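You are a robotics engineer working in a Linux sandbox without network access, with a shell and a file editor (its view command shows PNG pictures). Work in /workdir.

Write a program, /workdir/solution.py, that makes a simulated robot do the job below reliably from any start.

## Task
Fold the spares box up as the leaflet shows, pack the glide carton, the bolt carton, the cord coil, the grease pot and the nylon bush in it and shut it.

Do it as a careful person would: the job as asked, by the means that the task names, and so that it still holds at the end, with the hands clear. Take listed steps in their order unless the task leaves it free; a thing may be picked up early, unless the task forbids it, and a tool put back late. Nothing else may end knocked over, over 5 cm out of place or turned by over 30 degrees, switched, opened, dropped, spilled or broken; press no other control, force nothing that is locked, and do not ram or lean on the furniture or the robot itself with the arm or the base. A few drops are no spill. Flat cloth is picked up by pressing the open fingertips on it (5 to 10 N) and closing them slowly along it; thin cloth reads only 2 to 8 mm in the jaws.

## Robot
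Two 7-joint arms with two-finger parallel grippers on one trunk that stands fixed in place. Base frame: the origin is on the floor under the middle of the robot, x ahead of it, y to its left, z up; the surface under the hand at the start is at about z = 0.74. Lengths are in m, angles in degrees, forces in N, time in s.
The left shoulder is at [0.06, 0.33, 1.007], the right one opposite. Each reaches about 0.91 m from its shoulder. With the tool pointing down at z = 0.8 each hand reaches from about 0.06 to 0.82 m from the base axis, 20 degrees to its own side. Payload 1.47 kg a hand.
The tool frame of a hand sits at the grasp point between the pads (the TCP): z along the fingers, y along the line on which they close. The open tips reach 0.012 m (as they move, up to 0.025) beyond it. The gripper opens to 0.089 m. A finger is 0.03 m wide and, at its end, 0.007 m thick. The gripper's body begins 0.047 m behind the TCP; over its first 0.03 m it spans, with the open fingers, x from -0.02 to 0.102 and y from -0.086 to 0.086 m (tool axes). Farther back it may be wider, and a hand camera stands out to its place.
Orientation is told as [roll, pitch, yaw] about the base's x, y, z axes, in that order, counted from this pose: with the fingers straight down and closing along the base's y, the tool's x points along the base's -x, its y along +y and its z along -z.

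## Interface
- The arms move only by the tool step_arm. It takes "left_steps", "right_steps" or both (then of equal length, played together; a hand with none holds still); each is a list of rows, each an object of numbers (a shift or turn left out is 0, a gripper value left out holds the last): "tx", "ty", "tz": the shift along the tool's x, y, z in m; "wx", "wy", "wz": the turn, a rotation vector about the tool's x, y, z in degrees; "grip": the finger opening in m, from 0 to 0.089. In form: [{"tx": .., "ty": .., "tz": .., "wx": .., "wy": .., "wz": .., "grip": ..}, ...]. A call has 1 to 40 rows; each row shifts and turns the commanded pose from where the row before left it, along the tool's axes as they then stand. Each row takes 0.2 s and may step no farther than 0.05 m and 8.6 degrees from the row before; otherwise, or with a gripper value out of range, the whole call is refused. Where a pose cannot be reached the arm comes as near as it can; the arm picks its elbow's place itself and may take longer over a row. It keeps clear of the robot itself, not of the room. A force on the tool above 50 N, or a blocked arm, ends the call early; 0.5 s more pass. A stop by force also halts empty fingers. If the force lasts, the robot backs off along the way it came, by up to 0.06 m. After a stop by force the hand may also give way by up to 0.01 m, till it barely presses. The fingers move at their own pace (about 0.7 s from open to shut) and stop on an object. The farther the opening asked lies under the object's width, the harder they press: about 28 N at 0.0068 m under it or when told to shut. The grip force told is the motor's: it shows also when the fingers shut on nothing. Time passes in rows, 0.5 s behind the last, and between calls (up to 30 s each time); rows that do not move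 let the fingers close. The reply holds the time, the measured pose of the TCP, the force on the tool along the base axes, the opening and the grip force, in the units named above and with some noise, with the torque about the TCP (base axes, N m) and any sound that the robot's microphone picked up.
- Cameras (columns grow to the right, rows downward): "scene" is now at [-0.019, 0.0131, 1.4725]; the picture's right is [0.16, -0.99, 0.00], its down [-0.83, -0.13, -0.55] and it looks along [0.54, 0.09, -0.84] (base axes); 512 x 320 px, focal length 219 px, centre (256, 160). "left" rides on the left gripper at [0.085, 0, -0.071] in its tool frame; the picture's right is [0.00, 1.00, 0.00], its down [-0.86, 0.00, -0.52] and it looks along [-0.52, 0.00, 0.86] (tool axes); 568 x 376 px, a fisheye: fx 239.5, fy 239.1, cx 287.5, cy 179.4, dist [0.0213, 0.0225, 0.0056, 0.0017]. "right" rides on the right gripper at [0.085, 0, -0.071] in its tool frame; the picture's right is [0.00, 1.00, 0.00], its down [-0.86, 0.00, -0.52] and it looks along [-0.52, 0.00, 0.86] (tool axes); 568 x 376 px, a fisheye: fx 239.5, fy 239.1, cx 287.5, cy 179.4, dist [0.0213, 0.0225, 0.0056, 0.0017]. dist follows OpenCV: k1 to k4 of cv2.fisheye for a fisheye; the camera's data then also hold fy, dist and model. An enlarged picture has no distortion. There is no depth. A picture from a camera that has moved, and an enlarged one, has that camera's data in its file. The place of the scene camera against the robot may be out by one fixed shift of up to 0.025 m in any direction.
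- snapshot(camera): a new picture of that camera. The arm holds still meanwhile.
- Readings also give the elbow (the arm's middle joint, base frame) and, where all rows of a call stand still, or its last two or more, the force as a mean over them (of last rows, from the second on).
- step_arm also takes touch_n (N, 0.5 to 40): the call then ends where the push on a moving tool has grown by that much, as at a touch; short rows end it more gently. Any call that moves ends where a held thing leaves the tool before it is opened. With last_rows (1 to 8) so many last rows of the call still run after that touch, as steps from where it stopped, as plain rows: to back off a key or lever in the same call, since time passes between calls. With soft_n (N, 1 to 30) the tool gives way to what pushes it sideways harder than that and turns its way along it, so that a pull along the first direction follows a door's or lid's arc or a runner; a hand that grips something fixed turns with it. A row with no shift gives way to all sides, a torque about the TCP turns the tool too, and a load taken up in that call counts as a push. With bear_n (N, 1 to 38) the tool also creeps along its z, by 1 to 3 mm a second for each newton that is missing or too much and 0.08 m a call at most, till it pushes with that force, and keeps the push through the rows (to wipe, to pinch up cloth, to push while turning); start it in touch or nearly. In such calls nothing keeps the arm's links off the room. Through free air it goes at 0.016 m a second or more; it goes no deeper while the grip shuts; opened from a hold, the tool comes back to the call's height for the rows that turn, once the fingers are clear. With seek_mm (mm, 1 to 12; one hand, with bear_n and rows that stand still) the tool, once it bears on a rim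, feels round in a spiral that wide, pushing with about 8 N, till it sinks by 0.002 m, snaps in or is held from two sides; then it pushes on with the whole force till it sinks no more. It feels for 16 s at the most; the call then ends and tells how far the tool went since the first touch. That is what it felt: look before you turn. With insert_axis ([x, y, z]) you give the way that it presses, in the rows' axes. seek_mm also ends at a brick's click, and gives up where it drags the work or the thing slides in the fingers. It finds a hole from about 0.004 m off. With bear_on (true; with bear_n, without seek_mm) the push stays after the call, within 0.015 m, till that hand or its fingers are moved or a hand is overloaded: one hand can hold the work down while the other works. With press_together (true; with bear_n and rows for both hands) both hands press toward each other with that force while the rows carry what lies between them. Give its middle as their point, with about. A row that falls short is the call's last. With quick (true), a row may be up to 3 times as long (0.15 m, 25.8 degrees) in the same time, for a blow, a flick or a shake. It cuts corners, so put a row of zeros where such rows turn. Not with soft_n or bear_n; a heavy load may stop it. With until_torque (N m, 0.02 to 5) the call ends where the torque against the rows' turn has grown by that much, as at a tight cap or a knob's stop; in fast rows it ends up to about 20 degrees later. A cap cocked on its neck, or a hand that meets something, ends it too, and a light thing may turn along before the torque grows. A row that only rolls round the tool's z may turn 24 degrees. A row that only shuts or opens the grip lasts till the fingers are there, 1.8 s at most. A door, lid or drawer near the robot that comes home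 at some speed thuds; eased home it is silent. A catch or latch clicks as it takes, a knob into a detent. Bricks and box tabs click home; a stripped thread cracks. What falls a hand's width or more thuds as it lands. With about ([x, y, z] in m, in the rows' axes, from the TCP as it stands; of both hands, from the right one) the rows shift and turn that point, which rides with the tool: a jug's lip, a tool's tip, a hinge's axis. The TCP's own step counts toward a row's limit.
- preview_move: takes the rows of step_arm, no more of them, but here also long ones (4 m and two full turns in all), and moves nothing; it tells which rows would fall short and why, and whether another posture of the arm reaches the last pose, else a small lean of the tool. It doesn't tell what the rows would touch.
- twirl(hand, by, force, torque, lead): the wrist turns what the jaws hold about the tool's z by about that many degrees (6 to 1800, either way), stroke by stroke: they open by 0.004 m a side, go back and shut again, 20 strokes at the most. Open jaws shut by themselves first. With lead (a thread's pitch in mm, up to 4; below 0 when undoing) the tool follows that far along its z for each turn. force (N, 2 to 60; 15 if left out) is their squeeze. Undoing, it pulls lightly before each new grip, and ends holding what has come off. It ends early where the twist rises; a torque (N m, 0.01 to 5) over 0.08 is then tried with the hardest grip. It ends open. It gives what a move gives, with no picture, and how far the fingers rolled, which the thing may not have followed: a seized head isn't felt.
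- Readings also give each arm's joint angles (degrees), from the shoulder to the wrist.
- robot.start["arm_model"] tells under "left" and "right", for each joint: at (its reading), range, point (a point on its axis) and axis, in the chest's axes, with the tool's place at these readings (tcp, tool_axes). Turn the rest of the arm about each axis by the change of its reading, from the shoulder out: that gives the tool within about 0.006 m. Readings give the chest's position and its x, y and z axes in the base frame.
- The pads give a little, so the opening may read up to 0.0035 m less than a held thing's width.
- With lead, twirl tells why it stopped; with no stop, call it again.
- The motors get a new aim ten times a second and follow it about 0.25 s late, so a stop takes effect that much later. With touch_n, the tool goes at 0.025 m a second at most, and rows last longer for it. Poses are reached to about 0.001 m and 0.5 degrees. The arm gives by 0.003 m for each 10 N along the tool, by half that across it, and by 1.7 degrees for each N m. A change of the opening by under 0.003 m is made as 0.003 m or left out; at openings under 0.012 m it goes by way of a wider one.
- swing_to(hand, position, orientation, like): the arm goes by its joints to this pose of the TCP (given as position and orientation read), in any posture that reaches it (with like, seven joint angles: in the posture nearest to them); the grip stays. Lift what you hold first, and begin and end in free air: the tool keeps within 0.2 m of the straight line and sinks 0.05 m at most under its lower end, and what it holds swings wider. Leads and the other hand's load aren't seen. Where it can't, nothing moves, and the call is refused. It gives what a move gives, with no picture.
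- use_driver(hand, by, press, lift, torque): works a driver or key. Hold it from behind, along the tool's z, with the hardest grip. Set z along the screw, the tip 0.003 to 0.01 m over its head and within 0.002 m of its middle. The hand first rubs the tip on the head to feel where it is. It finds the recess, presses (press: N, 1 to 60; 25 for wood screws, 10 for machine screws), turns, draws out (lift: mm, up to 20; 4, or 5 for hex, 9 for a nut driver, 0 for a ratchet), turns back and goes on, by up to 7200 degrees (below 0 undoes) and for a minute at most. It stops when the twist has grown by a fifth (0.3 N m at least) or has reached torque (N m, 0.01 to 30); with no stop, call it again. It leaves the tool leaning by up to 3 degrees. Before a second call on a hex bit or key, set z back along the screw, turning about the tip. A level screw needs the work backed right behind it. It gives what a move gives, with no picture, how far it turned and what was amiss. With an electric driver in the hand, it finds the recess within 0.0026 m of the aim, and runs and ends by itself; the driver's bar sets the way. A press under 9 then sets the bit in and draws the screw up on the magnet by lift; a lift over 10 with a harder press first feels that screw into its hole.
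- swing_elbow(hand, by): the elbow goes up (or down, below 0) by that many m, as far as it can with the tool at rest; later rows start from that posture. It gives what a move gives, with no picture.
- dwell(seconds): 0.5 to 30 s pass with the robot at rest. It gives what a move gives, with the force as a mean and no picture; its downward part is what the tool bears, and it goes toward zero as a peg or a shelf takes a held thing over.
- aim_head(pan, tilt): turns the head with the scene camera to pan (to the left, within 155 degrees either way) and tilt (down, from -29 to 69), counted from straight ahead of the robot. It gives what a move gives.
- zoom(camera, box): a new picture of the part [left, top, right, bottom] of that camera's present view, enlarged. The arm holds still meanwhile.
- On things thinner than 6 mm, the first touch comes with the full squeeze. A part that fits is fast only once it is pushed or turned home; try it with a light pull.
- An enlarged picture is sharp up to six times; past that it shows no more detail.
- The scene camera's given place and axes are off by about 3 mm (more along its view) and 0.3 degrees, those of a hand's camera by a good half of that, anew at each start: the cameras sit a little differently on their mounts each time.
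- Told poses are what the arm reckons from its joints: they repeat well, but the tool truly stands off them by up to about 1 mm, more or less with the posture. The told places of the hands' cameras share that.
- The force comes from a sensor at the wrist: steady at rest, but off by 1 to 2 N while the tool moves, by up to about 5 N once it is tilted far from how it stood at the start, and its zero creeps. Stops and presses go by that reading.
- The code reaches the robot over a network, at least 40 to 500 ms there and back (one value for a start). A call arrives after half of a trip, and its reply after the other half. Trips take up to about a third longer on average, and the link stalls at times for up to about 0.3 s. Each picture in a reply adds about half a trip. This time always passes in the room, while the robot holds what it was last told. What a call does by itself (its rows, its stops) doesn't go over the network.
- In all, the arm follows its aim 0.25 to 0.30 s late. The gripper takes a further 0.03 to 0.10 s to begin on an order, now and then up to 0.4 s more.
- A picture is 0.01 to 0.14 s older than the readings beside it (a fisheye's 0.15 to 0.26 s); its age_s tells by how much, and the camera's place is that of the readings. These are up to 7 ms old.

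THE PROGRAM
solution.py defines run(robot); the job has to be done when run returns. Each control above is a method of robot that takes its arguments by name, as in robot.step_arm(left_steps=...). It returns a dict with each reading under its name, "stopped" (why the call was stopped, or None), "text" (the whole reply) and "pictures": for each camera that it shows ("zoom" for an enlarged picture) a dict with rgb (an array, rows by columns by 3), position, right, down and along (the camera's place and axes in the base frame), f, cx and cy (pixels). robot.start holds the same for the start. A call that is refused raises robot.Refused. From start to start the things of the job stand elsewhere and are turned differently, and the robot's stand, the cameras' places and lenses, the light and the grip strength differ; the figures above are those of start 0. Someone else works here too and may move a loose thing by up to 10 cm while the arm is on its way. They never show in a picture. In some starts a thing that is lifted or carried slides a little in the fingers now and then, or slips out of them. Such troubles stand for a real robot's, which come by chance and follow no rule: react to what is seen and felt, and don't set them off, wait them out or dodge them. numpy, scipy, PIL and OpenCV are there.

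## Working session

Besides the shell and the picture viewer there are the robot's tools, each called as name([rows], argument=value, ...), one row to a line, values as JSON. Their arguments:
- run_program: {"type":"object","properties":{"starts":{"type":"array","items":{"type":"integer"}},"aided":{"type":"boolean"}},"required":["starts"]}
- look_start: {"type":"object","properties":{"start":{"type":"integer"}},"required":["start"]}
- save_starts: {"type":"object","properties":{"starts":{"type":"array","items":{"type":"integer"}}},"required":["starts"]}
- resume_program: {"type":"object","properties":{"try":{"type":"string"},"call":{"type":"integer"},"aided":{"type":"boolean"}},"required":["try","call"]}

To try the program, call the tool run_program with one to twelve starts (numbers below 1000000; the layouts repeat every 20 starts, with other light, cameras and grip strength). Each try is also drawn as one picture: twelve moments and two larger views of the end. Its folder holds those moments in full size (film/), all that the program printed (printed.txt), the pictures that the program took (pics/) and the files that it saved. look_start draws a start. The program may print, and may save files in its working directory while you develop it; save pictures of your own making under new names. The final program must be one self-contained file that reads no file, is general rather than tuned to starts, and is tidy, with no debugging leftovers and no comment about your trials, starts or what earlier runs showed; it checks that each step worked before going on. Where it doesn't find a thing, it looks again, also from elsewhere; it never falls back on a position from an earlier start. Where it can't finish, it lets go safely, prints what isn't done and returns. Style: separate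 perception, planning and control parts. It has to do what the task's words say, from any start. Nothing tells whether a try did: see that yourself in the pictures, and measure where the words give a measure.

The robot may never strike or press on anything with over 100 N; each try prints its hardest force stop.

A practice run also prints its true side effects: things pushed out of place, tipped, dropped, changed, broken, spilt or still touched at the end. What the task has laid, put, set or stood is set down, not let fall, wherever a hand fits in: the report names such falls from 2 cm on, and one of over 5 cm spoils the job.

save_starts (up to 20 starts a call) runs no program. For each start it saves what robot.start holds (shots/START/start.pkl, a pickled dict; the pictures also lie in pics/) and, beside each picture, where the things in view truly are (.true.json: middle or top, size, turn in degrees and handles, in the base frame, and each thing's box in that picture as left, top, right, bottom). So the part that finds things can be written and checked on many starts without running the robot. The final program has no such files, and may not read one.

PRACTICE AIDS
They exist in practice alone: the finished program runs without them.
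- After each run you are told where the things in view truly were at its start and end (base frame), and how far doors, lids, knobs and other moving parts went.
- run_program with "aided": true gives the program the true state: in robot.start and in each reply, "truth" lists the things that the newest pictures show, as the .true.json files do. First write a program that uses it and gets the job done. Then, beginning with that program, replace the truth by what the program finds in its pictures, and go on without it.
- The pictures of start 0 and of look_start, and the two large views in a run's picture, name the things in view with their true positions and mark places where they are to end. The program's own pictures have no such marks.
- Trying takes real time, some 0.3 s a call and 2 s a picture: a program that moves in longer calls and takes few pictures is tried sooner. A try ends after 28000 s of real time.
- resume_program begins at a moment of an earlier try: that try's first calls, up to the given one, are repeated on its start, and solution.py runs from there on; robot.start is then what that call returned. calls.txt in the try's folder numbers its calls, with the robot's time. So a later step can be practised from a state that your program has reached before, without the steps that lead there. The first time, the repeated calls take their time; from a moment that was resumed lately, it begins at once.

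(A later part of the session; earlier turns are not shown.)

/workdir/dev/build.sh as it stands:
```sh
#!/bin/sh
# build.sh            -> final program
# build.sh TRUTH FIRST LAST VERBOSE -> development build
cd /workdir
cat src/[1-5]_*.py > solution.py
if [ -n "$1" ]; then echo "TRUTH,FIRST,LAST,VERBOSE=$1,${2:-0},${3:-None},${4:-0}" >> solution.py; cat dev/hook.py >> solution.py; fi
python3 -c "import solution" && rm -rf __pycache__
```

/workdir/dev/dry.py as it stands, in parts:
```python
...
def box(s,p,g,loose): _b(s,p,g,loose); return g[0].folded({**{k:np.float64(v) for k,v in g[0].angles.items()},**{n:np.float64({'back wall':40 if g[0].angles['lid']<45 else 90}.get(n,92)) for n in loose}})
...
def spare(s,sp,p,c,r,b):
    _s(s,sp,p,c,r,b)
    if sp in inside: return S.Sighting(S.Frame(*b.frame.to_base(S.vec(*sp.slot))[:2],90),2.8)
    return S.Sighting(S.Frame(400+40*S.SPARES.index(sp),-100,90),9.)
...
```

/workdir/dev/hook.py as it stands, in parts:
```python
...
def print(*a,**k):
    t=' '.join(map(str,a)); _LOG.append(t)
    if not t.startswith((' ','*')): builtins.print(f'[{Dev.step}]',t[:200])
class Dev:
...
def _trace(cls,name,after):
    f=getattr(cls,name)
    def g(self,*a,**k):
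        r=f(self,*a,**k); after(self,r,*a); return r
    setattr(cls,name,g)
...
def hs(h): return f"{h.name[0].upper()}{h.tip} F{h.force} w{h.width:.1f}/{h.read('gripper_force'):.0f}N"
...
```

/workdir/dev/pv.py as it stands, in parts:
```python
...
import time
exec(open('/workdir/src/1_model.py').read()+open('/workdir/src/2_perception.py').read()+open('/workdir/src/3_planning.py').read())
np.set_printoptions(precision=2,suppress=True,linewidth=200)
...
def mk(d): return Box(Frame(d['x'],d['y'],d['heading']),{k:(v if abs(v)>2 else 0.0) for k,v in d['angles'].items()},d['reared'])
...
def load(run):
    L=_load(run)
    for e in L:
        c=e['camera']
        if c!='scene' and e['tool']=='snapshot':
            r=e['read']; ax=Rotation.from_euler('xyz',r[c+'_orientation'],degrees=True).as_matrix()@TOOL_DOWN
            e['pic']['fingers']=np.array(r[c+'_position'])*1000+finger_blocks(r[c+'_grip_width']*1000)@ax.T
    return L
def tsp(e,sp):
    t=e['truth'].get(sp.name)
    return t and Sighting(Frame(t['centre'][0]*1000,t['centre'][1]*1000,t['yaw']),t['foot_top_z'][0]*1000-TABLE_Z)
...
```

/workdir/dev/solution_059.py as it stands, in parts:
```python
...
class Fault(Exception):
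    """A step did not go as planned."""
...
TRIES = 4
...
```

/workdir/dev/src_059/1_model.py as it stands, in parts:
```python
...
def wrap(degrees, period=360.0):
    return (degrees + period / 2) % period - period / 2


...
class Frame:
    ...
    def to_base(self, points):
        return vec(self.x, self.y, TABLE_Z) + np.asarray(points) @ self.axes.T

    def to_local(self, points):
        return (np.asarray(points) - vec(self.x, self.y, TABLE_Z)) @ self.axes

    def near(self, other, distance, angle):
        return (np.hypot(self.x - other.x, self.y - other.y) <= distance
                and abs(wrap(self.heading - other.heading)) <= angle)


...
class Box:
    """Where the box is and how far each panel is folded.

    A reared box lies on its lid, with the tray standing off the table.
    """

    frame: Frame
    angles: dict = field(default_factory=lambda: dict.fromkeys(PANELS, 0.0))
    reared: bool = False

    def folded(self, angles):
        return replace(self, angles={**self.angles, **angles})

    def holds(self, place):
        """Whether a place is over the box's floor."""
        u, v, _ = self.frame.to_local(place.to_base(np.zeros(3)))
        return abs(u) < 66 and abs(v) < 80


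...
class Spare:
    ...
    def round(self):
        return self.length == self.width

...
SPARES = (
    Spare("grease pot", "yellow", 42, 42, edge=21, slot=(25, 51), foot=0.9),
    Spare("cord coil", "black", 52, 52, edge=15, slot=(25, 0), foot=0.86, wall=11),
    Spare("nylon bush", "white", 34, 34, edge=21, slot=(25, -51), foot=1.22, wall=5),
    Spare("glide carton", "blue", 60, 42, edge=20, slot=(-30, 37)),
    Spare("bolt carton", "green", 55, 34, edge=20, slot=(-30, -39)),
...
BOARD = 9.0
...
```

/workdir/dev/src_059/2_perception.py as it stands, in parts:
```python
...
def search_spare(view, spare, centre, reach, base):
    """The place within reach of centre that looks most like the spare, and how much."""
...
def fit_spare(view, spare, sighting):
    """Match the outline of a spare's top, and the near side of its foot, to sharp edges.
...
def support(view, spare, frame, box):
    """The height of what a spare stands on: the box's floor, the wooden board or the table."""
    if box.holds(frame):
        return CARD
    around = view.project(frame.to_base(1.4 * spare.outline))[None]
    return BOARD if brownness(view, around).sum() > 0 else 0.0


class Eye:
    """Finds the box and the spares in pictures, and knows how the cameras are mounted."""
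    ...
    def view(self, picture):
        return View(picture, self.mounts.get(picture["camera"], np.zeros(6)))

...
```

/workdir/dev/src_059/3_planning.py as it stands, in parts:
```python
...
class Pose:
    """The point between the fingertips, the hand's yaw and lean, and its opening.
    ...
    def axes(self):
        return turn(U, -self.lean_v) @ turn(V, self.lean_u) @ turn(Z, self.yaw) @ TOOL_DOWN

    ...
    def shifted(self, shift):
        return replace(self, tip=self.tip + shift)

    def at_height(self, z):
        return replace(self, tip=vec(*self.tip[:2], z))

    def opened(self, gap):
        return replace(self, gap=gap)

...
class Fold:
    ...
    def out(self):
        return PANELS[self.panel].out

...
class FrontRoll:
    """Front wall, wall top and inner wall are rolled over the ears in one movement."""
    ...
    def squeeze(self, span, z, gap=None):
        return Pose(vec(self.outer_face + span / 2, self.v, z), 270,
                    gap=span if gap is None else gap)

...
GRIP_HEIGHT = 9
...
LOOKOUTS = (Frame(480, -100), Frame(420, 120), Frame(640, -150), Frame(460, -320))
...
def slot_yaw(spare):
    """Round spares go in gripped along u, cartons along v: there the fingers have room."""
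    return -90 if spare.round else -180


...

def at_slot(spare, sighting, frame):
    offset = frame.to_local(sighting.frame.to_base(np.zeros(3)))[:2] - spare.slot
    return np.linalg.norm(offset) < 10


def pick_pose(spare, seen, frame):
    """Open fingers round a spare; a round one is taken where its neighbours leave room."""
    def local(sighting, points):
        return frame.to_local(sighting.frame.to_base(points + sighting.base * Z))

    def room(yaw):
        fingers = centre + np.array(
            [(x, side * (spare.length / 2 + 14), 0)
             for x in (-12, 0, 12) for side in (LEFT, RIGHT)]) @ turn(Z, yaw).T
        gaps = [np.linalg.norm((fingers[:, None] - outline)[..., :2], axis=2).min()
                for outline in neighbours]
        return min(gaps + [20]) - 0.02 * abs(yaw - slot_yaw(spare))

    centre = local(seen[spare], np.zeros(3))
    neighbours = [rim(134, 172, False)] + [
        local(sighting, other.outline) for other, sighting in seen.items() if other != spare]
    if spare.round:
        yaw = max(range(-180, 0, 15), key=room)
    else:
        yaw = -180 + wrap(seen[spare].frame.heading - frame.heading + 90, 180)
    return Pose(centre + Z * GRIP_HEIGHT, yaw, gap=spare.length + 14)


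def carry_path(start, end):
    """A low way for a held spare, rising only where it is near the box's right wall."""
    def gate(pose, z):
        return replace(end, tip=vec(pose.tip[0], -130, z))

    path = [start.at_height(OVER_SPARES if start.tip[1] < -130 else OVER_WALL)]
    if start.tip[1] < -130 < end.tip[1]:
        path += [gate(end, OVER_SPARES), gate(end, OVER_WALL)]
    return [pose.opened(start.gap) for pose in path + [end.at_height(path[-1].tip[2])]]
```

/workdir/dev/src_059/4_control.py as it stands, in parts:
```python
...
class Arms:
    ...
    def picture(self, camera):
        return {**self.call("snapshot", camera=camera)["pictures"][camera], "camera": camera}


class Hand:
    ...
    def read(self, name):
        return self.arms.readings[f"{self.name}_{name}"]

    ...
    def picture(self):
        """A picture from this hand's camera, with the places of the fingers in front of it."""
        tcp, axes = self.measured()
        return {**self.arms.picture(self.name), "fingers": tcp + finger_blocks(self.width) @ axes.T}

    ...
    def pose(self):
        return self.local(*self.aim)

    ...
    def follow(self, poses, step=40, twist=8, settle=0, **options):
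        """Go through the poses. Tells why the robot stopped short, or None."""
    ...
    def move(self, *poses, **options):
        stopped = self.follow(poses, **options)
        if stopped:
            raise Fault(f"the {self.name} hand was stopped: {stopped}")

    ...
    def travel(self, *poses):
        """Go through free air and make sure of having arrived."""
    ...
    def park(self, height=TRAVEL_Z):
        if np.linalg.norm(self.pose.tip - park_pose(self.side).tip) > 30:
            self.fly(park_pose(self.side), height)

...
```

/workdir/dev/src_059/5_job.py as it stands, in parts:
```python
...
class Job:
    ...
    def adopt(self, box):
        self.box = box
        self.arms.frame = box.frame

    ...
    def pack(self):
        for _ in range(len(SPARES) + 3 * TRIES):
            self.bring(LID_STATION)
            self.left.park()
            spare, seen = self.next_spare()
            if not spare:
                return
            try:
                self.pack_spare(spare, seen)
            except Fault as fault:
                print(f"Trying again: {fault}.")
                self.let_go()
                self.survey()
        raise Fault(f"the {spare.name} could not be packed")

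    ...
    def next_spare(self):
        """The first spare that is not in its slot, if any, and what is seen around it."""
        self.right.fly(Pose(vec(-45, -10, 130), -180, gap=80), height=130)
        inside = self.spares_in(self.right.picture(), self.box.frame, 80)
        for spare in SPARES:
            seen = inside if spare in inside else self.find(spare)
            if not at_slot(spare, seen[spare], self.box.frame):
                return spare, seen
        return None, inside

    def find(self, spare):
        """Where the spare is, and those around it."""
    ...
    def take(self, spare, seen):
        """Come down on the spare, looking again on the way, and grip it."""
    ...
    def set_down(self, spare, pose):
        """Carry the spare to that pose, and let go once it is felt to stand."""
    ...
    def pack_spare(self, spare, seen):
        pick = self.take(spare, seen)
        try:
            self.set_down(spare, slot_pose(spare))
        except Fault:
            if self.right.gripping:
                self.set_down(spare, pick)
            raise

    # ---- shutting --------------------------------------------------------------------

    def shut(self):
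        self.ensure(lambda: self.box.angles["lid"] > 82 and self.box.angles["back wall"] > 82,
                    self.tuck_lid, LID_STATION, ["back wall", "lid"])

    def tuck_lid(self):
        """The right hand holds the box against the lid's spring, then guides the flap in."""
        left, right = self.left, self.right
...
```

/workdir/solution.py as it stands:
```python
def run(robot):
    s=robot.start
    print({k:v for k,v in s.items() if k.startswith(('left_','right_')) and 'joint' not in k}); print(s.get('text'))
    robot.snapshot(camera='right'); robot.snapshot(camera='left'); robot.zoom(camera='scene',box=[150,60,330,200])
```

```bash
cd /workdir && sh dev/build.sh 0 0 None 2 && cat >> solution.py <<'E'

def run(robot):
    job=Dev.job=Job(robot); job.adopt(Box(FRONT_STATION)); L=job.left; roll=FrontRoll()
    L.gap=0; job.right.gap=0
    job.right.aim=(job.right.aim[0]-np.array([0,0,1.5]),job.right.aim[1])
    def show(w):
        job.arms.picture('right'); T=Dev.last
        print(w,hs(L),[round(T['spares box '+n]['now'],1) for n in('front wall','wall top','inner wall') if 'spares box '+n in T])
    show('start')
    for k in range(3):
        L.move(roll.squeeze(12,15,gap=0),step=1,settle=3); show('up')
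        L.move(roll.squeeze(12,9,gap=0),step=1,settle=3); show('down')
E
```

```text
(no output)
```

resume_program(try="059_start309", call=158, aided=true)

```text
start 309: the program ran to its end; ended at 480 s after 13 calls; force stops 0; side effects: spares box front is still touched; spares box inner is still touched; spares box right side is still touched; picture: runs/061_start309/film.png
truly, at the start (base frame, m): spares box middle [0.469, 0.214, 0.741], turned -57.0 degrees; glide carton middle [0.481, -0.049, 0.759], turned -90.0 degrees; spares box inside top [0.471, 0.214, 0.743], turned -57.0 degrees; bolt carton middle [0.48, -0.142, 0.759], turned -90.0 degrees; cord coil middle [0.566, -0.095, 0.758], turned -90.0 degrees; grease pot middle [0.396, -0.048, 0.759], turned -90.0 degrees; nylon bush middle [0.395, -0.138, 0.759], turned -90.0 degrees; spares box back wall middle [0.552, 0.267, 0.741], turned to -0.0 degrees (shut 90.0, open 0.0); spares box right side middle [0.53, 0.121, 0.741], turned to 0.0 degrees (shut 90.0, open 0.0); spares box left side middle [0.409, 0.306, 0.741], turned to 0.0 degrees (shut 90.0, open 0.0); spares box front wall middle [0.387, 0.16, 0.741], turned to -0.0 degrees (shut 90.0, open 0.0); spares box right back ear middle [0.611, 0.174, 0.741], turned to 0.0 degrees (shut 90.0, open 0.0); spares box left back ear middle [0.491, 0.359, 0.741], turned to 0.0 degrees (shut 90.0, open 0.0); spares board middle [0.481, -0.094, 0.744], turned -90.0 degrees; spares box wall top middle [0.364, 0.145, 0.741], turned to -0.0 degrees (shut 90.0, open 0.0); spares box right front ear middle [0.446, 0.066, 0.741], turned to -0.0 degrees (shut 90.0, open 0.0)
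truly, at the end (base frame, m): spares box middle [0.501, 0.186, 0.741], turned -90.0 degrees; glide carton middle [0.481, -0.049, 0.759], turned -90.0 degrees; spares box inside top [0.503, 0.186, 0.743], turned -90.0 degrees; bolt carton middle [0.48, -0.142, 0.759], turned -90.0 degrees; cord coil middle [0.566, -0.095, 0.758], turned -90.0 degrees; grease pot middle [0.396, -0.048, 0.759], turned -90.0 degrees; nylon bush middle [0.395, -0.138, 0.759], turned -90.0 degrees; spares box inner wall middle [0.433, 0.186, 0.768], turned to 105.9 degrees (shut 90.0, open 0.0); spares box front wall middle [0.427, 0.186, 0.766], turned to 90.1 degrees (shut 90.0, open 0.0); spares box wall top middle [0.43, 0.186, 0.79], turned to 74.4 degrees (shut 90.0, open 0.0); spares box left front ear middle [0.43, 0.244, 0.766], turned to 89.6 degrees (shut 90.0, open 0.0); spares box right back ear middle [0.569, 0.126, 0.765], turned to 95.7 degrees (shut 90.0, open 0.0); spares box right side middle [0.501, 0.099, 0.766], turned to 89.9 degrees (shut 90.0, open 0.0); spares box right front ear middle [0.43, 0.128, 0.766], turned to 89.6 degrees (shut 90.0, open 0.0); spares box left side middle [0.501, 0.273, 0.766], turned to 88.6 degrees (shut 90.0, open 0.0); spares box back wall middle [0.599, 0.186, 0.741], turned to 0.1 degrees (shut 90.0, open 0.0)
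truly, parts that move: spares box back wall turns from 90 (shut) to 0 (open) degrees: -0 at the start, -0 to 1 on the way, 0.1 at the end; spares box right side turns from 90 (shut) to 0 (open) degrees: 0 at the start, 0 to 91.1 on the way, 89.9 at the end; spares box left side turns from 90 (shut) to 0 (open) degrees: 0 at the start, 0 to 88.8 on the way, 88.6 at the end; spares box front wall turns from 90 (shut) to 0 (open) degrees: -0 at the start, -0 to 90.1 on the way, 90.1 at the end; spares box right back ear turns from 90 (shut) to 0 (open) degrees: 0 at the start, 0 to 95.8 on the way, 95.7 at the end; spares box left back ear turns from 90 (shut) to 0 (open) degrees: 0 at the start, 0 to 0 on the way, 0 at the end; spares box wall top turns from 90 (shut) to 0 (open) degrees: -0 at the start, -0 to 84.2 on the way, 74.4 at the end; spares box right front ear turns from 90 (shut) to 0 (open) degrees: -0 at the start, -0 to 89.7 on the way, 89.6 at the end
[] start L[-66.7  20.6   9.9] F[0.1 0.6 3.2] w20.5/17N [88.6, 84.1, 80.8]
[] up L[-70.3  20.5  13.9] F[-1.6  0.8 -1.7] w9.7/17N [89.9, 71.9, 108.3]
[] down L[-69.7  20.2  10.3] F[-3.6  2.6  5.8] w9.7/17N [90.1, 73.3, 107.0]
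[] up L[-70.3  20.6  13.5] F[-1.5  1.2 -4.2] w9.7/17N [89.8, 73.4, 106.9]
[] down L[-69.1  20.2  10.3] F[-2.9  2.4  2.6] w9.2/18N [90.0, 73.8, 106.5]
[] up L[-70.6  20.4  13.9] F[-1.4  1.2 -4.4] w9.7/18N [89.8, 73.8, 106.5]
[] down L[-69.6  19.8  10.2] F[-2.8  2.   3.5] w9.7/17N [90.1, 74.4, 105.9]
```

resume_program(try="059_start309", call=160, aided=true)

```text
start 309: the program ran to its end; ended at 485 s after 13 calls; force stops 0; side effects: spares box front is still touched; spares box inner is still touched; spares box right side is still touched; picture: runs/062_start309/film.png
truly, at the start (base frame, m): spares box middle [0.469, 0.214, 0.741], turned -57.0 degrees; glide carton middle [0.481, -0.049, 0.759], turned -90.0 degrees; spares box inside top [0.471, 0.214, 0.743], turned -57.0 degrees; bolt carton middle [0.48, -0.142, 0.759], turned -90.0 degrees; cord coil middle [0.566, -0.095, 0.758], turned -90.0 degrees; grease pot middle [0.396, -0.048, 0.759], turned -90.0 degrees; nylon bush middle [0.395, -0.138, 0.759], turned -90.0 degrees; spares box back wall middle [0.552, 0.267, 0.741], turned to -0.0 degrees (shut 90.0, open 0.0); spares box right side middle [0.53, 0.121, 0.741], turned to 0.0 degrees (shut 90.0, open 0.0); spares box left side middle [0.409, 0.306, 0.741], turned to 0.0 degrees (shut 90.0, open 0.0); spares box front wall middle [0.387, 0.16, 0.741], turned to -0.0 degrees (shut 90.0, open 0.0); spares box right back ear middle [0.611, 0.174, 0.741], turned to 0.0 degrees (shut 90.0, open 0.0); spares box left back ear middle [0.491, 0.359, 0.741], turned to 0.0 degrees (shut 90.0, open 0.0); spares board middle [0.481, -0.094, 0.744], turned -90.0 degrees; spares box wall top middle [0.364, 0.145, 0.741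], turned to -0.0 degrees (shut 90.0, open 0.0); spares box right front ear middle [0.446, 0.066, 0.741], turned to -0.0 degrees (shut 90.0, open 0.0)
truly, at the end (base frame, m): spares box middle [0.501, 0.185, 0.741], turned -90.0 degrees; glide carton middle [0.481, -0.049, 0.759], turned -90.0 degrees; spares box inside top [0.503, 0.185, 0.743], turned -90.0 degrees; bolt carton middle [0.48, -0.142, 0.759], turned -90.0 degrees; cord coil middle [0.566, -0.095, 0.758], turned -90.0 degrees; grease pot middle [0.396, -0.048, 0.759], turned -90.0 degrees; nylon bush middle [0.395, -0.138, 0.759], turned -90.0 degrees; spares box inner wall middle [0.433, 0.185, 0.768], turned to 107.0 degrees (shut 90.0, open 0.0); spares box front wall middle [0.427, 0.185, 0.766], turned to 90.0 degrees (shut 90.0, open 0.0); spares box wall top middle [0.43, 0.185, 0.791], turned to 73.2 degrees (shut 90.0, open 0.0); spares box left front ear middle [0.43, 0.243, 0.766], turned to 89.6 degrees (shut 90.0, open 0.0); spares box right back ear middle [0.569, 0.126, 0.765], turned to 95.7 degrees (shut 90.0, open 0.0); spares box right side middle [0.501, 0.099, 0.766], turned to 89.9 degrees (shut 90.0, open 0.0); spares box right front ear middle [0.43, 0.128, 0.766], turned to 89.6 degrees (shut 90.0, open 0.0); spares box left side middle [0.501, 0.273, 0.766], turned to 88.5 degrees (shut 90.0, open 0.0); spares box back wall middle [0.599, 0.186, 0.741], turned to 0.0 degrees (shut 90.0, open 0.0)
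truly, parts that move: spares box back wall turns from 90 (shut) to 0 (open) degrees: -0 at the start, -0 to 1.1 on the way, 0 at the end; spares box right side turns from 90 (shut) to 0 (open) degrees: 0 at the start, 0 to 90.7 on the way, 89.9 at the end; spares box left side turns from 90 (shut) to 0 (open) degrees: 0 at the start, 0 to 88.8 on the way, 88.5 at the end; spares box front wall turns from 90 (shut) to 0 (open) degrees: -0 at the start, -0 to 90 on the way, 90 at the end; spares box right back ear turns from 90 (shut) to 0 (open) degrees: 0 at the start, 0 to 95.8 on the way, 95.7 at the end; spares box left back ear turns from 90 (shut) to 0 (open) degrees: 0 at the start, 0 to 0 on the way, 0 at the end; spares box wall top turns from 90 (shut) to 0 (open) degrees: -0 at the start, -0 to 84.2 on the way, 73.2 at the end; spares box right front ear turns from 90 (shut) to 0 (open) degrees: -0 at the start, -0 to 89.6 on the way, 89.6 at the end
[] start L[-67.5  20.8  10.3] F[-2.5  1.4  2.9] w14.3/13N [89.3, 71.5, 101.7]
[] up L[-70.4  20.   13.3] F[-1.9  1.4 -3. ] w9.2/17N [89.9, 71.2, 108.9]
[] down L[-69.3  19.7  10. ] F[-3.6  2.9  6.3] w9.2/17N [90.0, 71.8, 108.3]
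[] up L[-70.4  19.9  13.5] F[-1.8  1.3 -3.8] w9.2/17N [89.9, 71.9, 108.2]
[] down L[-69.1  19.7  10.2] F[-3.   2.6  5. ] w9.2/18N [90.0, 72.5, 107.7]
[] up L[-70.3  20.4  13.6] F[-1.7  1.  -4. ] w9.2/18N [89.9, 72.6, 107.6]
[] down L[-69.9  19.2  10.1] F[-3.3  2.4  4.8] w9.2/17N [90.0, 73.2, 107.0]
```

```bash
cd /workdir && python3 - <<'E'
import sys
sys.path.insert(0,'dev'); from ed import sub
sub(5,'''        left.move(roll.squeeze(12, 15, gap=0), step=1, settle=3)
        left.move(roll.squeeze(12, 9, gap=0), step=1, settle=3)
        if not 6 < left.width < 12:
            raise Fault("the double wall is not shut between the fingers")
''','''        for _ in range(TRIES):
            for z in (15, 9):
                left.move(roll.squeeze(12, z, gap=0), step=1, settle=3)
            if 6 < left.width < 12:
                break
        else:
            raise Fault("the double wall is not shut between the fingers")
''')
E
cp dev/solution_059.py solution.py; grep -H "Trying again" runs/05[0-8]_start*/log.txt | cut -c1-140; python3 - <<'E'
import pickle,glob,numpy as np
names=['grease pot','cord coil','nylon bush','glide carton','bolt carton']
for d in sorted(glob.glob('/workdir/runs/05[0-6]_start*')):
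    try: L=pickle.load(open(d+'/log.pkl','rb'))
    except Exception: continue
    last={}
    for e in L:
        for n in names+['spares board']:
            t=(e['truth'] or {}).get(n)
            if t:
                c=np.array(t['centre'])*1000
                if n in last and np.linalg.norm(c-last[n])>4 and c[1]<60: print(d[-12:],e['step'],e['by'],n,last[n].round(),c.round(),t['yaw'])
                last[n]=c
E
```

```text
runs/051_start1/log.txt:Trying again: the bolt carton is not where it was.
runs/051_start11/log.txt:Trying again: the grease pot is not where it was.
runs/051_start11/log.txt:Trying again: the grease pot is not where it was.
runs/051_start11/log.txt:Trying again: the grease pot is not where it was.
runs/051_start11/log.txt:Trying again: the grease pot is not where it was.
runs/051_start11/log.txt:Trying again: the grease pot is not where it was.
runs/051_start11/log.txt:Trying again: the grease pot is not where it was.
runs/051_start11/log.txt:Trying again: the grease pot is not where it was.
runs/051_start11/log.txt:Trying again: the grease pot is not where it was.
runs/051_start11/log.txt:Trying again: the grease pot is not where it was.
runs/051_start11/log.txt:Trying again: the grease pot is not where it was.
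runs/051_start11/log.txt:Trying again: the grease pot is not where it was.
runs/051_start11/log.txt:Trying again: the grease pot is not where it was.
runs/051_start11/log.txt:Trying again: the grease pot is not where it was.
runs/051_start2/log.txt:Trying again: something is in the way of the cord coil.
runs/051_start2/log.txt:Trying again: something is in the way of the cord coil.
runs/051_start2/log.txt:Trying again: something is in the way of the cord coil.
runs/051_start2/log.txt:Trying again: the bolt carton is not where it was.
runs/051_start5/log.txt:Trying again: the nylon bush is not where it was.
runs/051_start5/log.txt:Trying again: the nylon bush is not where it was.
runs/051_start5/log.txt:Trying again: the nylon bush is not where it was.
runs/051_start5/log.txt:Trying again: the nylon bush is not where it was.
runs/051_start5/log.txt:Trying again: the nylon bush is not where it was.
runs/051_start5/log.txt:Trying again: the nylon bush is not where it was.
runs/051_start5/log.txt:Trying again: the nylon bush is not where it was.
runs/051_start5/log.txt:Trying again: the nylon bush is not where it was.
runs/051_start5/log.txt:Trying again: the nylon bush is not where it was.
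runs/051_start5/log.txt:Trying again: the nylon bush is not where it was.
runs/051_start5/log.txt:Trying again: the nylon bush is not where it was.
runs/051_start8/log.txt:Trying again: something is in the way of the cord coil.
runs/051_start8/log.txt:Trying again: something is in the way of the cord coil.
runs/051_start8/log.txt:Trying again: something is in the way of the cord coil.
runs/051_start8/log.txt:Trying again: something is in the way of the cord coil.
runs/051_start8/log.txt:Trying again: something is in the way of the cord coil.
runs/051_start8/log.txt:Trying again: something is in the way of the cord coil.
runs/051_start8/log.txt:Trying again: something is in the way of the cord coil.
runs/051_start8/log.txt:Trying again: something is in the way of the cord coil.
runs/051_start8/log.txt:Trying again: the cord coil is not where it was.
runs/056_start10/log.txt:Trying again: the grease pot is not where it was.
runs/056_start8/log.txt:Trying again: the cord coil is not where it was.
runs/057_start4/log.txt:Trying again: the grease pot has slipped out.
runs/057_start4/log.txt:Trying again: the grease pot is not where it was.
runs/057_start4/log.txt:Trying again: the grease pot is not where it was.
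runs/057_start4/log.txt:Trying again: the grease pot is not where it was.
runs/057_start4/log.txt:Trying again: the grease pot is not where it was.
runs/057_start4/log.txt:Trying again: the grease pot is not where it was.
runs/057_start4/log.txt:Trying again: the grease pot is not where it was.
runs/057_start4/log.txt:Trying again: the grease pot is not where it was.
runs/057_start4/log.txt:Trying again: the grease pot is not where it was.
runs/057_start4/log.txt:Trying again: the grease pot is not where it was.
runs/057_start4/log.txt:Trying again: the grease pot is not where it was.
runs/057_start4/log.txt:Trying again: the grease pot is not where it was.
runs/057_start4/log.txt:Trying again: the grease pot is not where it was.
runs/057_start4/log.txt:Trying again: the grease pot is not where it was.
runs/057_start4/log.txt:Trying again: the grease pot is not where it was.
runs/057_start4/log.txt:Trying again: the grease pot is not where it was.
runs/057_start4/log.txt:Trying again: the grease pot is not where it was.
runs/058_start114/log.txt:Trying again: the grease pot is not where it was.
runs/058_start119/log.txt:Trying again: the grease pot is not where it was.
runs/058_start221/log.txt:Trying again: the grease pot is not where it was.
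s/051_start2 pack the spares confirm cord coil [446. 187. 811.] [576. -85. 810.] -83.0
s/051_start2 pack the spares survey cord coil [576. -85. 810.] [577. -84. 758.] -83.0
s/051_start2 pack the spares confirm cord coil [446. 187. 812.] [576. -85. 813.] -81.0
s/051_start2 pack the spares survey cord coil [576. -85. 813.] [576. -84. 758.] -80.0
s/051_start2 pack the spares confirm cord coil [447. 188. 813.] [577. -83. 814.] -78.0
s/051_start2 pack the spares survey cord coil [577. -83. 814.] [577. -85. 758.] -78.0
s/051_start5 pack the spares take nylon bush [ 383. -136.  759.] [404. -88. 759.] -93.0
s/051_start8 pack the spares confirm cord coil [444. 188. 813.] [577. -94. 812.] -88.0
s/051_start8 pack the spares survey cord coil [577. -94. 812.] [577. -93. 758.] -88.0
s/051_start8 pack the spares confirm cord coil [445. 189. 812.] [575. -93. 811.] -87.0
s/051_start8 pack the spares survey cord coil [575. -93. 811.] [576. -93. 758.] -87.0
s/051_start8 pack the spares confirm cord coil [445. 189. 808.] [575. -93. 808.] -87.0
s/051_start8 pack the spares survey cord coil [575. -93. 808.] [576. -92. 758.] -87.0
s/051_start8 pack the spares confirm cord coil [444. 189. 811.] [575. -93. 812.] -87.0
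s/051_start8 pack the spares survey cord coil [575. -93. 812.] [576. -92. 758.] -87.0
s/051_start8 pack the spares confirm cord coil [446. 190. 811.] [576. -91. 811.] -87.0
s/051_start8 pack the spares survey cord coil [576. -91. 811.] [576. -91. 758.] -86.0
s/051_start8 pack the spares confirm cord coil [444. 188. 811.] [574. -93. 812.] -86.0
s/051_start8 pack the spares survey cord coil [574. -93. 812.] [576. -91. 758.] -86.0
s/051_start8 pack the spares confirm cord coil [445. 190. 813.] [575. -92. 812.] -86.0
s/051_start8 pack the spares survey cord coil [575. -92. 812.] [575. -91. 758.] -86.0
s/051_start8 pack the spares confirm cord coil [444. 189. 812.] [575. -91. 813.] -86.0
s/051_start8 pack the spares survey cord coil [575. -91. 813.] [575. -90. 758.] -85.0
s/051_start8 pack the spares take cord coil [575. -90. 758.] [ 574. -145.  758.] -85.0
/056_start10 pack the spares take grease pot [416. -57. 759.] [442. -73. 759.] -86.0
s/056_start8 pack the spares take cord coil [577. -93. 758.] [ 561. -118.  758.] -92.0
```

```bash
cd /workdir && python3 - <<'E'
import sys
sys.path.insert(0,'dev'); from ed import sub
sub(1,'''    frame: Frame
    base: float

''','''    frame: Frame
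    base: float

    def in_frame(self, frame, points):
        """Points of the spare, counted from the middle of its foot, in another frame."""
        return frame.to_local(self.frame.to_base(points + self.base * Z))

''')
src=open('src/3_planning.py').read()
a=src.index('def at_slot('); b=src.index('def carry_path(')
src=src[:a]+'''def at_slot(spare, sighting, frame):
    return np.linalg.norm(sighting.in_frame(frame, np.zeros(3))[:2] - spare.slot) < 10


def finger_room(pose, spare, seen, frame):
    """How far fingers that are open round a spare stay from the walls and the other spares."""
    points = np.concatenate([rim(134, 172, False)] + [
        sighting.in_frame(frame, other.outline)
        for other, sighting in seen.items() if other.name != spare.name])
    across, along, _ = np.abs((points - pose.tip) @ pose.axes).T
    return np.maximum(across - FINGER_HALF_WIDTH, along - pose.gap / 2 - FINGER_BACK).min()


def pick_pose(spare, seen, frame):
    """Open fingers round a spare; a round one is taken where its neighbours leave room."""
    def merit(pose):
        room = finger_room(pose, spare, seen, frame)
        return min(room, 12) - 0.02 * abs(pose.yaw - slot_yaw(spare))

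    lengthwise = -135 + wrap(seen[spare].frame.heading - frame.heading + 45, 180)
    tip = seen[spare].in_frame(frame, GRIP_HEIGHT * Z)
    return max((Pose(tip, yaw, gap=spare.length + 14)
                for yaw in (range(-180, 0, 15) if spare.round else [lengthwise])), key=merit)


def way_clear(spare, seen, frame):
    """The shift that makes room at the ends of a hemmed-in carton; None if there is room."""
    def room(shift):
        return finger_room(pick.shifted(shift), spare, seen, frame)

    pick = pick_pose(spare, seen, frame)
    if spare.round or room(np.zeros(3)) > 0:
        return None
    return max((side * 28 * pick.axes[:, 1] for side in (LEFT, RIGHT)), key=room)


'''+src[b:]
open('src/3_planning.py','w').write(src)
sub(5,'''            try:
                self.pack_spare(spare, seen)
''','''            shift = way_clear(spare, seen, self.box.frame)
            try:
                if shift is None:
                    self.pack_spare(spare, seen)
                else:
                    self.move_clear(spare, seen, shift)
''')
sub(5,'''            seen = inside if spare in inside else self.find(spare)
''','''            seen = inside if spare in inside else {**self.find(spare), **inside}
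''')
sub(5,'''                self.set_down(spare, pick)
            raise
''','''                self.set_down(spare, pick)
            raise

    def move_clear(self, spare, seen, shift):
        """Grip a carton by its long sides and set it down a little way off."""
        crosswise = replace(spare, length=spare.width, width=spare.length)
        frame = seen[spare].frame
        sighting = replace(seen[spare], frame=replace(frame, heading=frame.heading + 90))
        pick = self.take(crosswise, {**seen, crosswise: sighting})
        self.set_down(crosswise, pick.shifted(shift))
''')
E
sh dev/build.sh 0 0 None 2 && timeout 500 python3 dev/dry.py | tail -3; grep -n snapshot runs/059_start305/calls.txt | sed -n 22,34p | tr '\n' ';'; ls runs/059_start305/pics/*.png | sed -n 30,44p | xargs -n1 basename | tr '\n' ' '
```

```text
[shut the lid] The box is folded, packed and shut.
[shut the lid] robot time 843.3000000000432 calls 331 pics 53 real 63
dry clock 843
203:203 553.5 s snapshot;216:216 576.4 s snapshot;233:233 617.5 s snapshot;246:246 641.6 s snapshot;265:265 697.6 s snapshot;278:278 723.0 s snapshot;295:295 771.8 s snapshot;297:297 776.3 s snapshot;302:302 791.8 s snapshot;305:305 799.5 s snapshot;307:307 803.3 s snapshot;309:309 807.5 s snapshot;311:311 808.9 s snapshot;321_right.png 339_left.png 341_left.png 347_left.png 350_right.png 352_right.png 354_right.png 356_right.png 361_right.png 368_right.png 371_right.png 373_right.png 375_right.png 380_right.png 387_right.png 
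```

```bash
cd /workdir && cat > dev/drop.py <<'E'

_sd=Job.set_down
def set_down(self,spare,pose):
    todo=DROPS.get(spare.name.split()[-1] if 'carton' not in spare.name else spare.name.split()[0],[])
    if todo and pose.tip[1]>-100:
        u,v,z=todo.pop(0); R=self.right; pose=pose.opened(R.gap); path=carry_path(R.pose,pose)
        if u is None: R.travel(R.pose.at_height(z))
        elif z<OVER_WALL: R.travel(path[0],replace(pose,tip=vec(u,v,z)))
        else: R.travel(*path[:-1],replace(pose,tip=vec(u,v,z)))
        g=R.gap; R.follow([R.pose.opened(spare.length+5)],settle=1); R.follow([R.pose.opened(g)],settle=3)
        self.arms.picture('right'); t=Dev.last.get(spare.name)
        print('DROP',spare.name,(u,v,z),t and (self.box.frame.to_local(np.array(t['centre'])*1000),t['yaw'],t.get('tilt')))
    return _sd(self,spare,pose)
Job.set_down=set_down
_pack=Job.pack
def pack(self):
    if CRAMP:
        self.left.park(); sp=SPARES[3]; seen=self.find(sp); pk=pick_pose(sp,seen,self.box.frame)
        ax=pk.axes[:,1]*np.sign(pk.axes[1,1])
        self.move_clear(sp,seen,-CRAMP*ax)
        print('CRAMPED')
    _pack(self)
Job.pack=pack
_trace(Job,'move_clear',lambda s,r,sp,seen,sh:print('moved clear',sp.name,sh))
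E
sh dev/build.sh "(419,184,0,{'LS':90,'RS':90,'LFE':90,'RFE':90,'LBE':95,'RBE':95,'FW':90,'WT':90,'IW':90,'BW':40,'LW':94,'RW':94,'FL':58},False)" 12 13 2; (echo "CRAMP=30; DROPS={'pot':[(None,None,53)],'coil':[(25,0,74)],'bush':[(25,-150,53)],'glide':[(-30,-150,53)],'bolt':[(-30,-39,74)]}"; cat dev/drop.py) >> solution.py; python3 -c "import solution"
```

```text
(no output)
```

resume_program(try="059_start305", call=302, aided=true)

```text
start 305: the program ran to its end; ended at 980 s after 109 calls; force stops 0; side effects: spline coil was dropped, not set down; cord coil was let fall 6 cm into its place; nylon bush was let fall 5 cm into its place; picture: runs/063_start305/film.png
truly, at the start (base frame, m): spares box middle [0.538, 0.222, 0.741], turned -77.0 degrees; glide carton middle [0.475, -0.053, 0.759], turned -95.0 degrees; spares box inside top [0.54, 0.223, 0.743], turned -77.0 degrees; bolt carton middle [0.467, -0.146, 0.759], turned -95.0 degrees; cord coil middle [0.556, -0.105, 0.758], turned -95.0 degrees; grease pot middle [0.39, -0.046, 0.759], turned -95.0 degrees; nylon bush middle [0.383, -0.136, 0.759], turned -95.0 degrees; spares box front wall middle [0.442, 0.2, 0.741], turned to -0.0 degrees (shut 90.0, open 0.0); spares box wall top middle [0.416, 0.194, 0.741], turned to -0.0 degrees (shut 90.0, open 0.0); spares box left front ear middle [0.416, 0.308, 0.741], turned to -0.0 degrees (shut 90.0, open 0.0); spares board middle [0.471, -0.098, 0.744], turned -95.0 degrees; spares box inner wall middle [0.389, 0.188, 0.741], turned to 0.0 degrees (shut 90.0, open 0.0); spares box left side middle [0.514, 0.33, 0.741], turned to 0.0 degrees (shut 90.0, open 0.0); spares box right front ear middle [0.465, 0.092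, 0.741], turned to -0.0 degrees (shut 90.0, open 0.0); spares box right side middle [0.563, 0.114, 0.741], turned to 0.0 degrees (shut 90.0, open 0.0); spares box back wall middle [0.634, 0.244, 0.741], turned to -0.0 degrees (shut 90.0, open 0.0)
truly, at the end (base frame, m): spares box middle [0.419, 0.184, 0.741], turned -90.0 degrees; glide carton middle [0.472, -0.083, 0.759], turned -94.0 degrees; spares box inside top [0.421, 0.184, 0.743], turned -90.0 degrees; bolt carton middle [0.467, -0.146, 0.759], turned -95.0 degrees; cord coil middle [0.444, 0.183, 0.752], turned -97.0 degrees; grease pot middle [0.444, 0.236, 0.753], turned -98.0 degrees; nylon bush middle [0.45, 0.032, 0.75], turned -97.0 degrees; spares board middle [0.471, -0.098, 0.744], turned -95.0 degrees; spares box right side middle [0.42, 0.098, 0.766], turned to 91.1 degrees (shut 90.0, open 0.0); spares box left side middle [0.418, 0.271, 0.766], turned to 89.1 degrees (shut 90.0, open 0.0); spares box right lid wing middle [0.573, 0.105, 0.833], turned to 95.1 degrees (shut 90.0, open 0.0); spares box left lid wing middle [0.572, 0.266, 0.833], turned to 94.5 degrees (shut 90.0, open 0.0); spares box right back ear middle [0.487, 0.126, 0.765], turned to 95.8 degrees (shut 90.0, open 0.0); spares box left back ear middle [0.487, 0.245, 0.766], turned to 94.3 degrees (shut 90.0, open 0.0); spares box left front ear middle [0.348, 0.241, 0.766], turned to 89.6 degrees (shut 90.0, open 0.0); spares box wall top middle [0.348, 0.184, 0.79], turned to 89.1 degrees (shut 90.0, open 0.0)
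truly, parts that move: spares box front wall turns from 90 (shut) to 0 (open) degrees: -0 at the start, -0 to 91.5 on the way, 89.4 at the end; spares box wall top turns from 90 (shut) to 0 (open) degrees: -0 at the start, -0 to 97.2 on the way, 89.1 at the end; spares box left front ear turns from 90 (shut) to 0 (open) degrees: -0 at the start, -0 to 158.1 on the way, 89.6 at the end; spares box inner wall turns from 90 (shut) to 0 (open) degrees: 0 at the start, 0 to 109.8 on the way, 90.1 at the end; spares box left side turns from 90 (shut) to 0 (open) degrees: 0 at the start, 0 to 131.6 on the way, 89.1 at the end; spares box right front ear turns from 90 (shut) to 0 (open) degrees: -0 at the start, -0 to 167.4 on the way, 89.6 at the end; spares box right side turns from 90 (shut) to 0 (open) degrees: 0 at the start, 0 to 131.9 on the way, 91.1 at the end; spares box back wall turns from 90 (shut) to 0 (open) degrees: -0 at the start, -1.1 to 44.1 on the way, 40.4 at the end
[pack the spares] moved clear glide carton [ -2.4 -29.9   0. ]
[pack the spares] CRAMPED
[pack the spares] DROP grease pot (None, None, 53) (array([ -30. , -233.8,   19. ]), -98.0, 0)
[pack the spares] Trying again: the grease pot has slipped out.
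[pack the spares] DROP cord coil (25, 0, 74) (array([24.8, -3.7, 12. ]), -97.0, 0)
[pack the spares] Trying again: the cord coil has slipped out.
[pack the spares] DROP nylon bush (25, -150, 53) (array([  29.9, -154.4,   10. ]), -97.0, 0)
[pack the spares] Trying again: the nylon bush has slipped out.
[pack the spares] Stopped: the nylon bush is not to be seen.
[pack the spares] Not done: pack the spares.
[pack the spares] robot time 980.0 calls 109 pics 33 real 214
```

```bash
cd /workdir && python3 - <<'E'
import pickle,cv2,numpy as np
L=pickle.load(open('runs/063_start305/log.pkl','rb'))
ims=[cv2.imdecode(e['pic']['rgb'],1)[...,::-1] for e in L[-5:-1]]
print([(e['by'],e['camera']) for e in L[-7:]])
cv2.imwrite('dev/m.png',np.vstack([np.hstack(ims[:2]),np.hstack(ims[2:])]))
E
cat dev/pv.py | head -60
```

```text
[('set_down', 'right'), ('survey', 'left'), ('next_spare', 'right'), ('find', 'right'), ('find', 'right'), ('find', 'right'), ('find', 'right')]
import sys; sys.path.insert(0,'/workdir/dev')
from data import *
import time
exec(open('/workdir/src/1_model.py').read()+open('/workdir/src/2_perception.py').read()+open('/workdir/src/3_planning.py').read())
np.set_printoptions(precision=2,suppress=True,linewidth=200)
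SHORT={'left side':'LS','right side':'RS','left front ear':'LFE','right front ear':'RFE','left back ear':'LBE','right back ear':'RBE','front wall':'FW','wall top':'WT','inner wall':'IW','back wall':'BW','lid':'LID','left lid wing':'LW','right lid wing':'RW','lid flap':'FL'}
def mk(d): return Box(Frame(d['x'],d['y'],d['heading']),{k:(v if abs(v)>2 else 0.0) for k,v in d['angles'].items()},d['reared'])
def err(b,t): return np.array([b.frame.x-t.frame.x,b.frame.y-t.frame.y,b.frame.heading-t.frame.heading])
def overlay(view,box,k=2,all=False):
    im=cv2.resize(view.picture['rgb'],None,fx=k,fy=k,interpolation=cv2.INTER_CUBIC)
    if all:
        for p in projected_edges(view,box)[1]: cv2.circle(im,tuple(np.round((p+.5)*k-.5).astype(int).tolist()),1,(0,0,255),-1)
    _,_,px,n=silhouette(view,box); m=card_edges(view,px,n,3)
    for p,d in zip(px,m): cv2.circle(im,tuple(np.round((p+.5)*k-.5).astype(int).tolist()),1,(0,255,0) if abs(d)<1.5 else (255,0,0),-1)
    return im
_load=load
def load(run):
    L=_load(run)
    for e in L:
        c=e['camera']
        if c!='scene' and e['tool']=='snapshot':
            r=e['read']; ax=Rotation.from_euler('xyz',r[c+'_orientation'],degrees=True).as_matrix()@TOOL_DOWN
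            e['pic']['fingers']=np.array(r[c+'_position'])*1000+finger_blocks(r[c+'_grip_width']*1000)@ax.T
    return L
def tsp(e,sp):
    t=e['truth'].get(sp.name)
    return t and Sighting(Frame(t['centre'][0]*1000,t['centre'][1]*1000,t['yaw']),t['foot_top_z'][0]*1000-TABLE_Z)
def serr(s,t,sp):
    return 'None' if s is None else 'T?' if t is None else f"({s.frame.x-t.frame.x:+.1f},{s.frame.y-t.frame.y:+.1f},{0 if sp.round else wrap(s.frame.heading-t.frame.heading,180):+.0f},b{s.base-t.base:+.0f})"
def sov(view,sp,s,im=None):
    im=view.picture['rgb'].copy() if im is None else im
    for p in view.project(s.frame.to_base(sp.outline[::3]+Z*(s.base+sp.edge))): cv2.circle(im,tuple(np.round(p).astype(int).tolist()),1,(255,0,255),-1)
    return im
def eye_for(L):
    E=Eye(); C=[e for e in L if e['by']=='calibrate']
    l=[e for e in C if e['camera']=='left']; r=[e for e in C if e['camera']=='right']
    E.calibrate([e['pic'] for e in l],mk(l[0]['guess']),15); E.calibrate([e['pic'] for e in r],mk(r[0]['guess']),1); return E
```

View /workdir/dev/m.png

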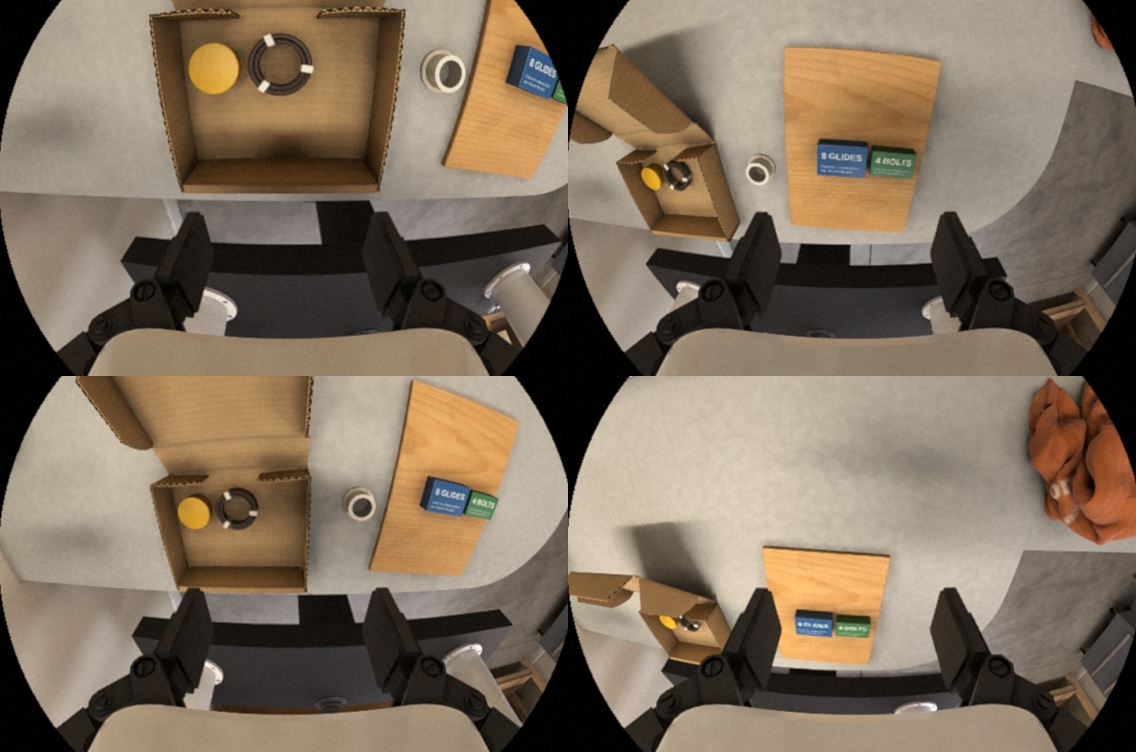

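```bash
cd /workdir && cat > dev/bush.py <<'E'
import sys
exec(open('/workdir/dev/pv.py').read())
from multiprocessing import Pool
sp=SPARES[2]
_lk=likeness
VAR={'now':None,'a':(0.5,0.8),'b':(0.6,0.9),'c':(0.4,0.7),'d':(0.7,1.0)}
def mkl(v):
    if v is None: return _lk
    def f(spare,view,colours):
        red,green,blue=ch=np.moveaxis(np.log(colours+8)-view.white,-1,0); tint=np.ptp(ch,axis=0)
        return np.clip((blue+v[0])/v[1]-3*np.maximum(tint-0.25,0),0,1)
    return f
def one(run):
    global likeness
    L=load(run); out=[]; k=0; E=Eye()
    for i,e in enumerate(L):
        if e['by'] not in('find','next_spare'): continue
        k=k+1 if e['by']=='find' and L[i-1]['by']=='find' else 0
        box=mk(e['guess']); view=E.view(e['pic']); t=tsp(e,sp)
        c,reach=(LOOKOUTS[k],220) if e['by']=='find' else (box.frame,80)
        where='none' if not t else 'box' if box.holds(t.frame) else 'board' if t.base>6 else 'table'
        row=[]
        for v in VAR.values():
            likeness=mkl(v)
            rough,_=search_spare(view,sp,c,reach,BOARD/2); base=support(view,sp,rough.frame,box)
            s,score=search_spare(view,sp,rough.frame,10,base); s,share=fit_spare(view,sp,s)
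            ok=bool(t) and s.frame.near(t.frame,5,999)
            row.append((ok,score,share))
        out.append((run,e['by'],where,row))
    return out
if __name__=='__main__':
    import glob,os
    runs=[os.path.basename(d) for p in sys.argv[1:] for d in sorted(glob.glob(f'/workdir/runs/{p}_start*'))]
    R=sum(Pool(6).map(one,runs),[])
    for r in R:
        if r[2]=='table': print(r[:3],[(o,round(a,2),round(b,2)) for o,a,b in r[3]])
    for j,n in enumerate(VAR):
        print(n)
        for by in('find','next_spare'):
            for w in('board','box','none'):
                X=[r[3][j] for r in R if r[1]==by and r[2]==w]
                good=np.array([x[1:] for x in X if x[0]]); bad=np.array([x[1:] for x in X if not x[0]])
                print('  ',by,w,len(good),good.min(0) if len(good) else '', 'bad',len(bad),'passing',sum((bad[:,0]>.3)&(bad[:,1]>.35)) if len(bad) else '', bad.max(0) if len(bad) else '')
E
timeout 570 python3 dev/bush.py 063 056
```

```text
('063_start305', 'next_spare', 'table') [(np.False_, 0.11, 0.27), (np.False_, 0.11, 0.27), (np.False_, 0.11, 0.27), (np.False_, 0.11, 0.27), (np.False_, 0.11, 0.27)]
('063_start305', 'find', 'table') [(np.False_, 0.2, 0.35), (np.True_, 0.27, 0.6), (np.True_, 0.25, 0.6), (np.True_, 0.3, 0.6), (np.True_, 0.22, 0.6)]
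('063_start305', 'find', 'table') [(np.True_, 0.24, 0.61), (np.True_, 0.36, 0.61), (np.True_, 0.34, 0.61), (np.True_, 0.39, 0.61), (np.True_, 0.31, 0.61)]
('063_start305', 'find', 'table') [(np.False_, 0.28, 0.41), (np.False_, 0.16, 0.41), (np.False_, 0.19, 0.41), (np.False_, 0.12, 0.35), (np.False_, 0.21, 0.41)]
('063_start305', 'find', 'table') [(np.False_, 0.18, 0.34), (np.False_, 0.12, 0.34), (np.False_, 0.13, 0.34), (np.False_, 0.1, 0.34), (np.False_, 0.14, 0.34)]
now
   find board 37 [0.51 0.52] bad 0 passing  
   find box 0  bad 20 passing 0 [0.2  0.45]
   find none 0  bad 0 passing  
   next_spare board 0  bad 36 passing 0 [0.13 0.29]
   next_spare box 30 [0.76 0.61] bad 0 passing  
   next_spare none 0  bad 0 passing  
a
   find board 37 [0.36 0.52] bad 0 passing  
   find box 0  bad 20 passing 0 [0.14 0.45]
   find none 0  bad 0 passing  
   next_spare board 0  bad 36 passing 0 [0.11 0.29]
   next_spare box 30 [0.67 0.61] bad 0 passing  
   next_spare none 0  bad 0 passing  
b
   find board 37 [0.4  0.52] bad 0 passing  
   find box 0  bad 20 passing 0 [0.15 0.45]
   find none 0  bad 0 passing  
   next_spare board 0  bad 36 passing 0 [0.12 0.42]
   next_spare box 30 [0.68 0.61] bad 0 passing  
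   next_spare none 0  bad 0 passing  
c
   find board 37 [0.31 0.52] bad 0 passing  
   find box 0  bad 20 passing 0 [0.13 0.43]
   find none 0  bad 0 passing  
   next_spare board 0  bad 36 passing 0 [0.11 0.32]
   next_spare box 30 [0.64 0.61] bad 0 passing  
   next_spare none 0  bad 0 passing  
d
   find board 37 [0.43 0.52] bad 0 passing  
   find box 0  bad 20 passing 0 [0.16 0.45]
   find none 0  bad 0 passing  
   next_spare board 0  bad 36 passing 0 [0.12 0.29]
   next_spare box 30 [0.69 0.61] bad 0 passing  
   next_spare none 0  bad 0 passing  
```

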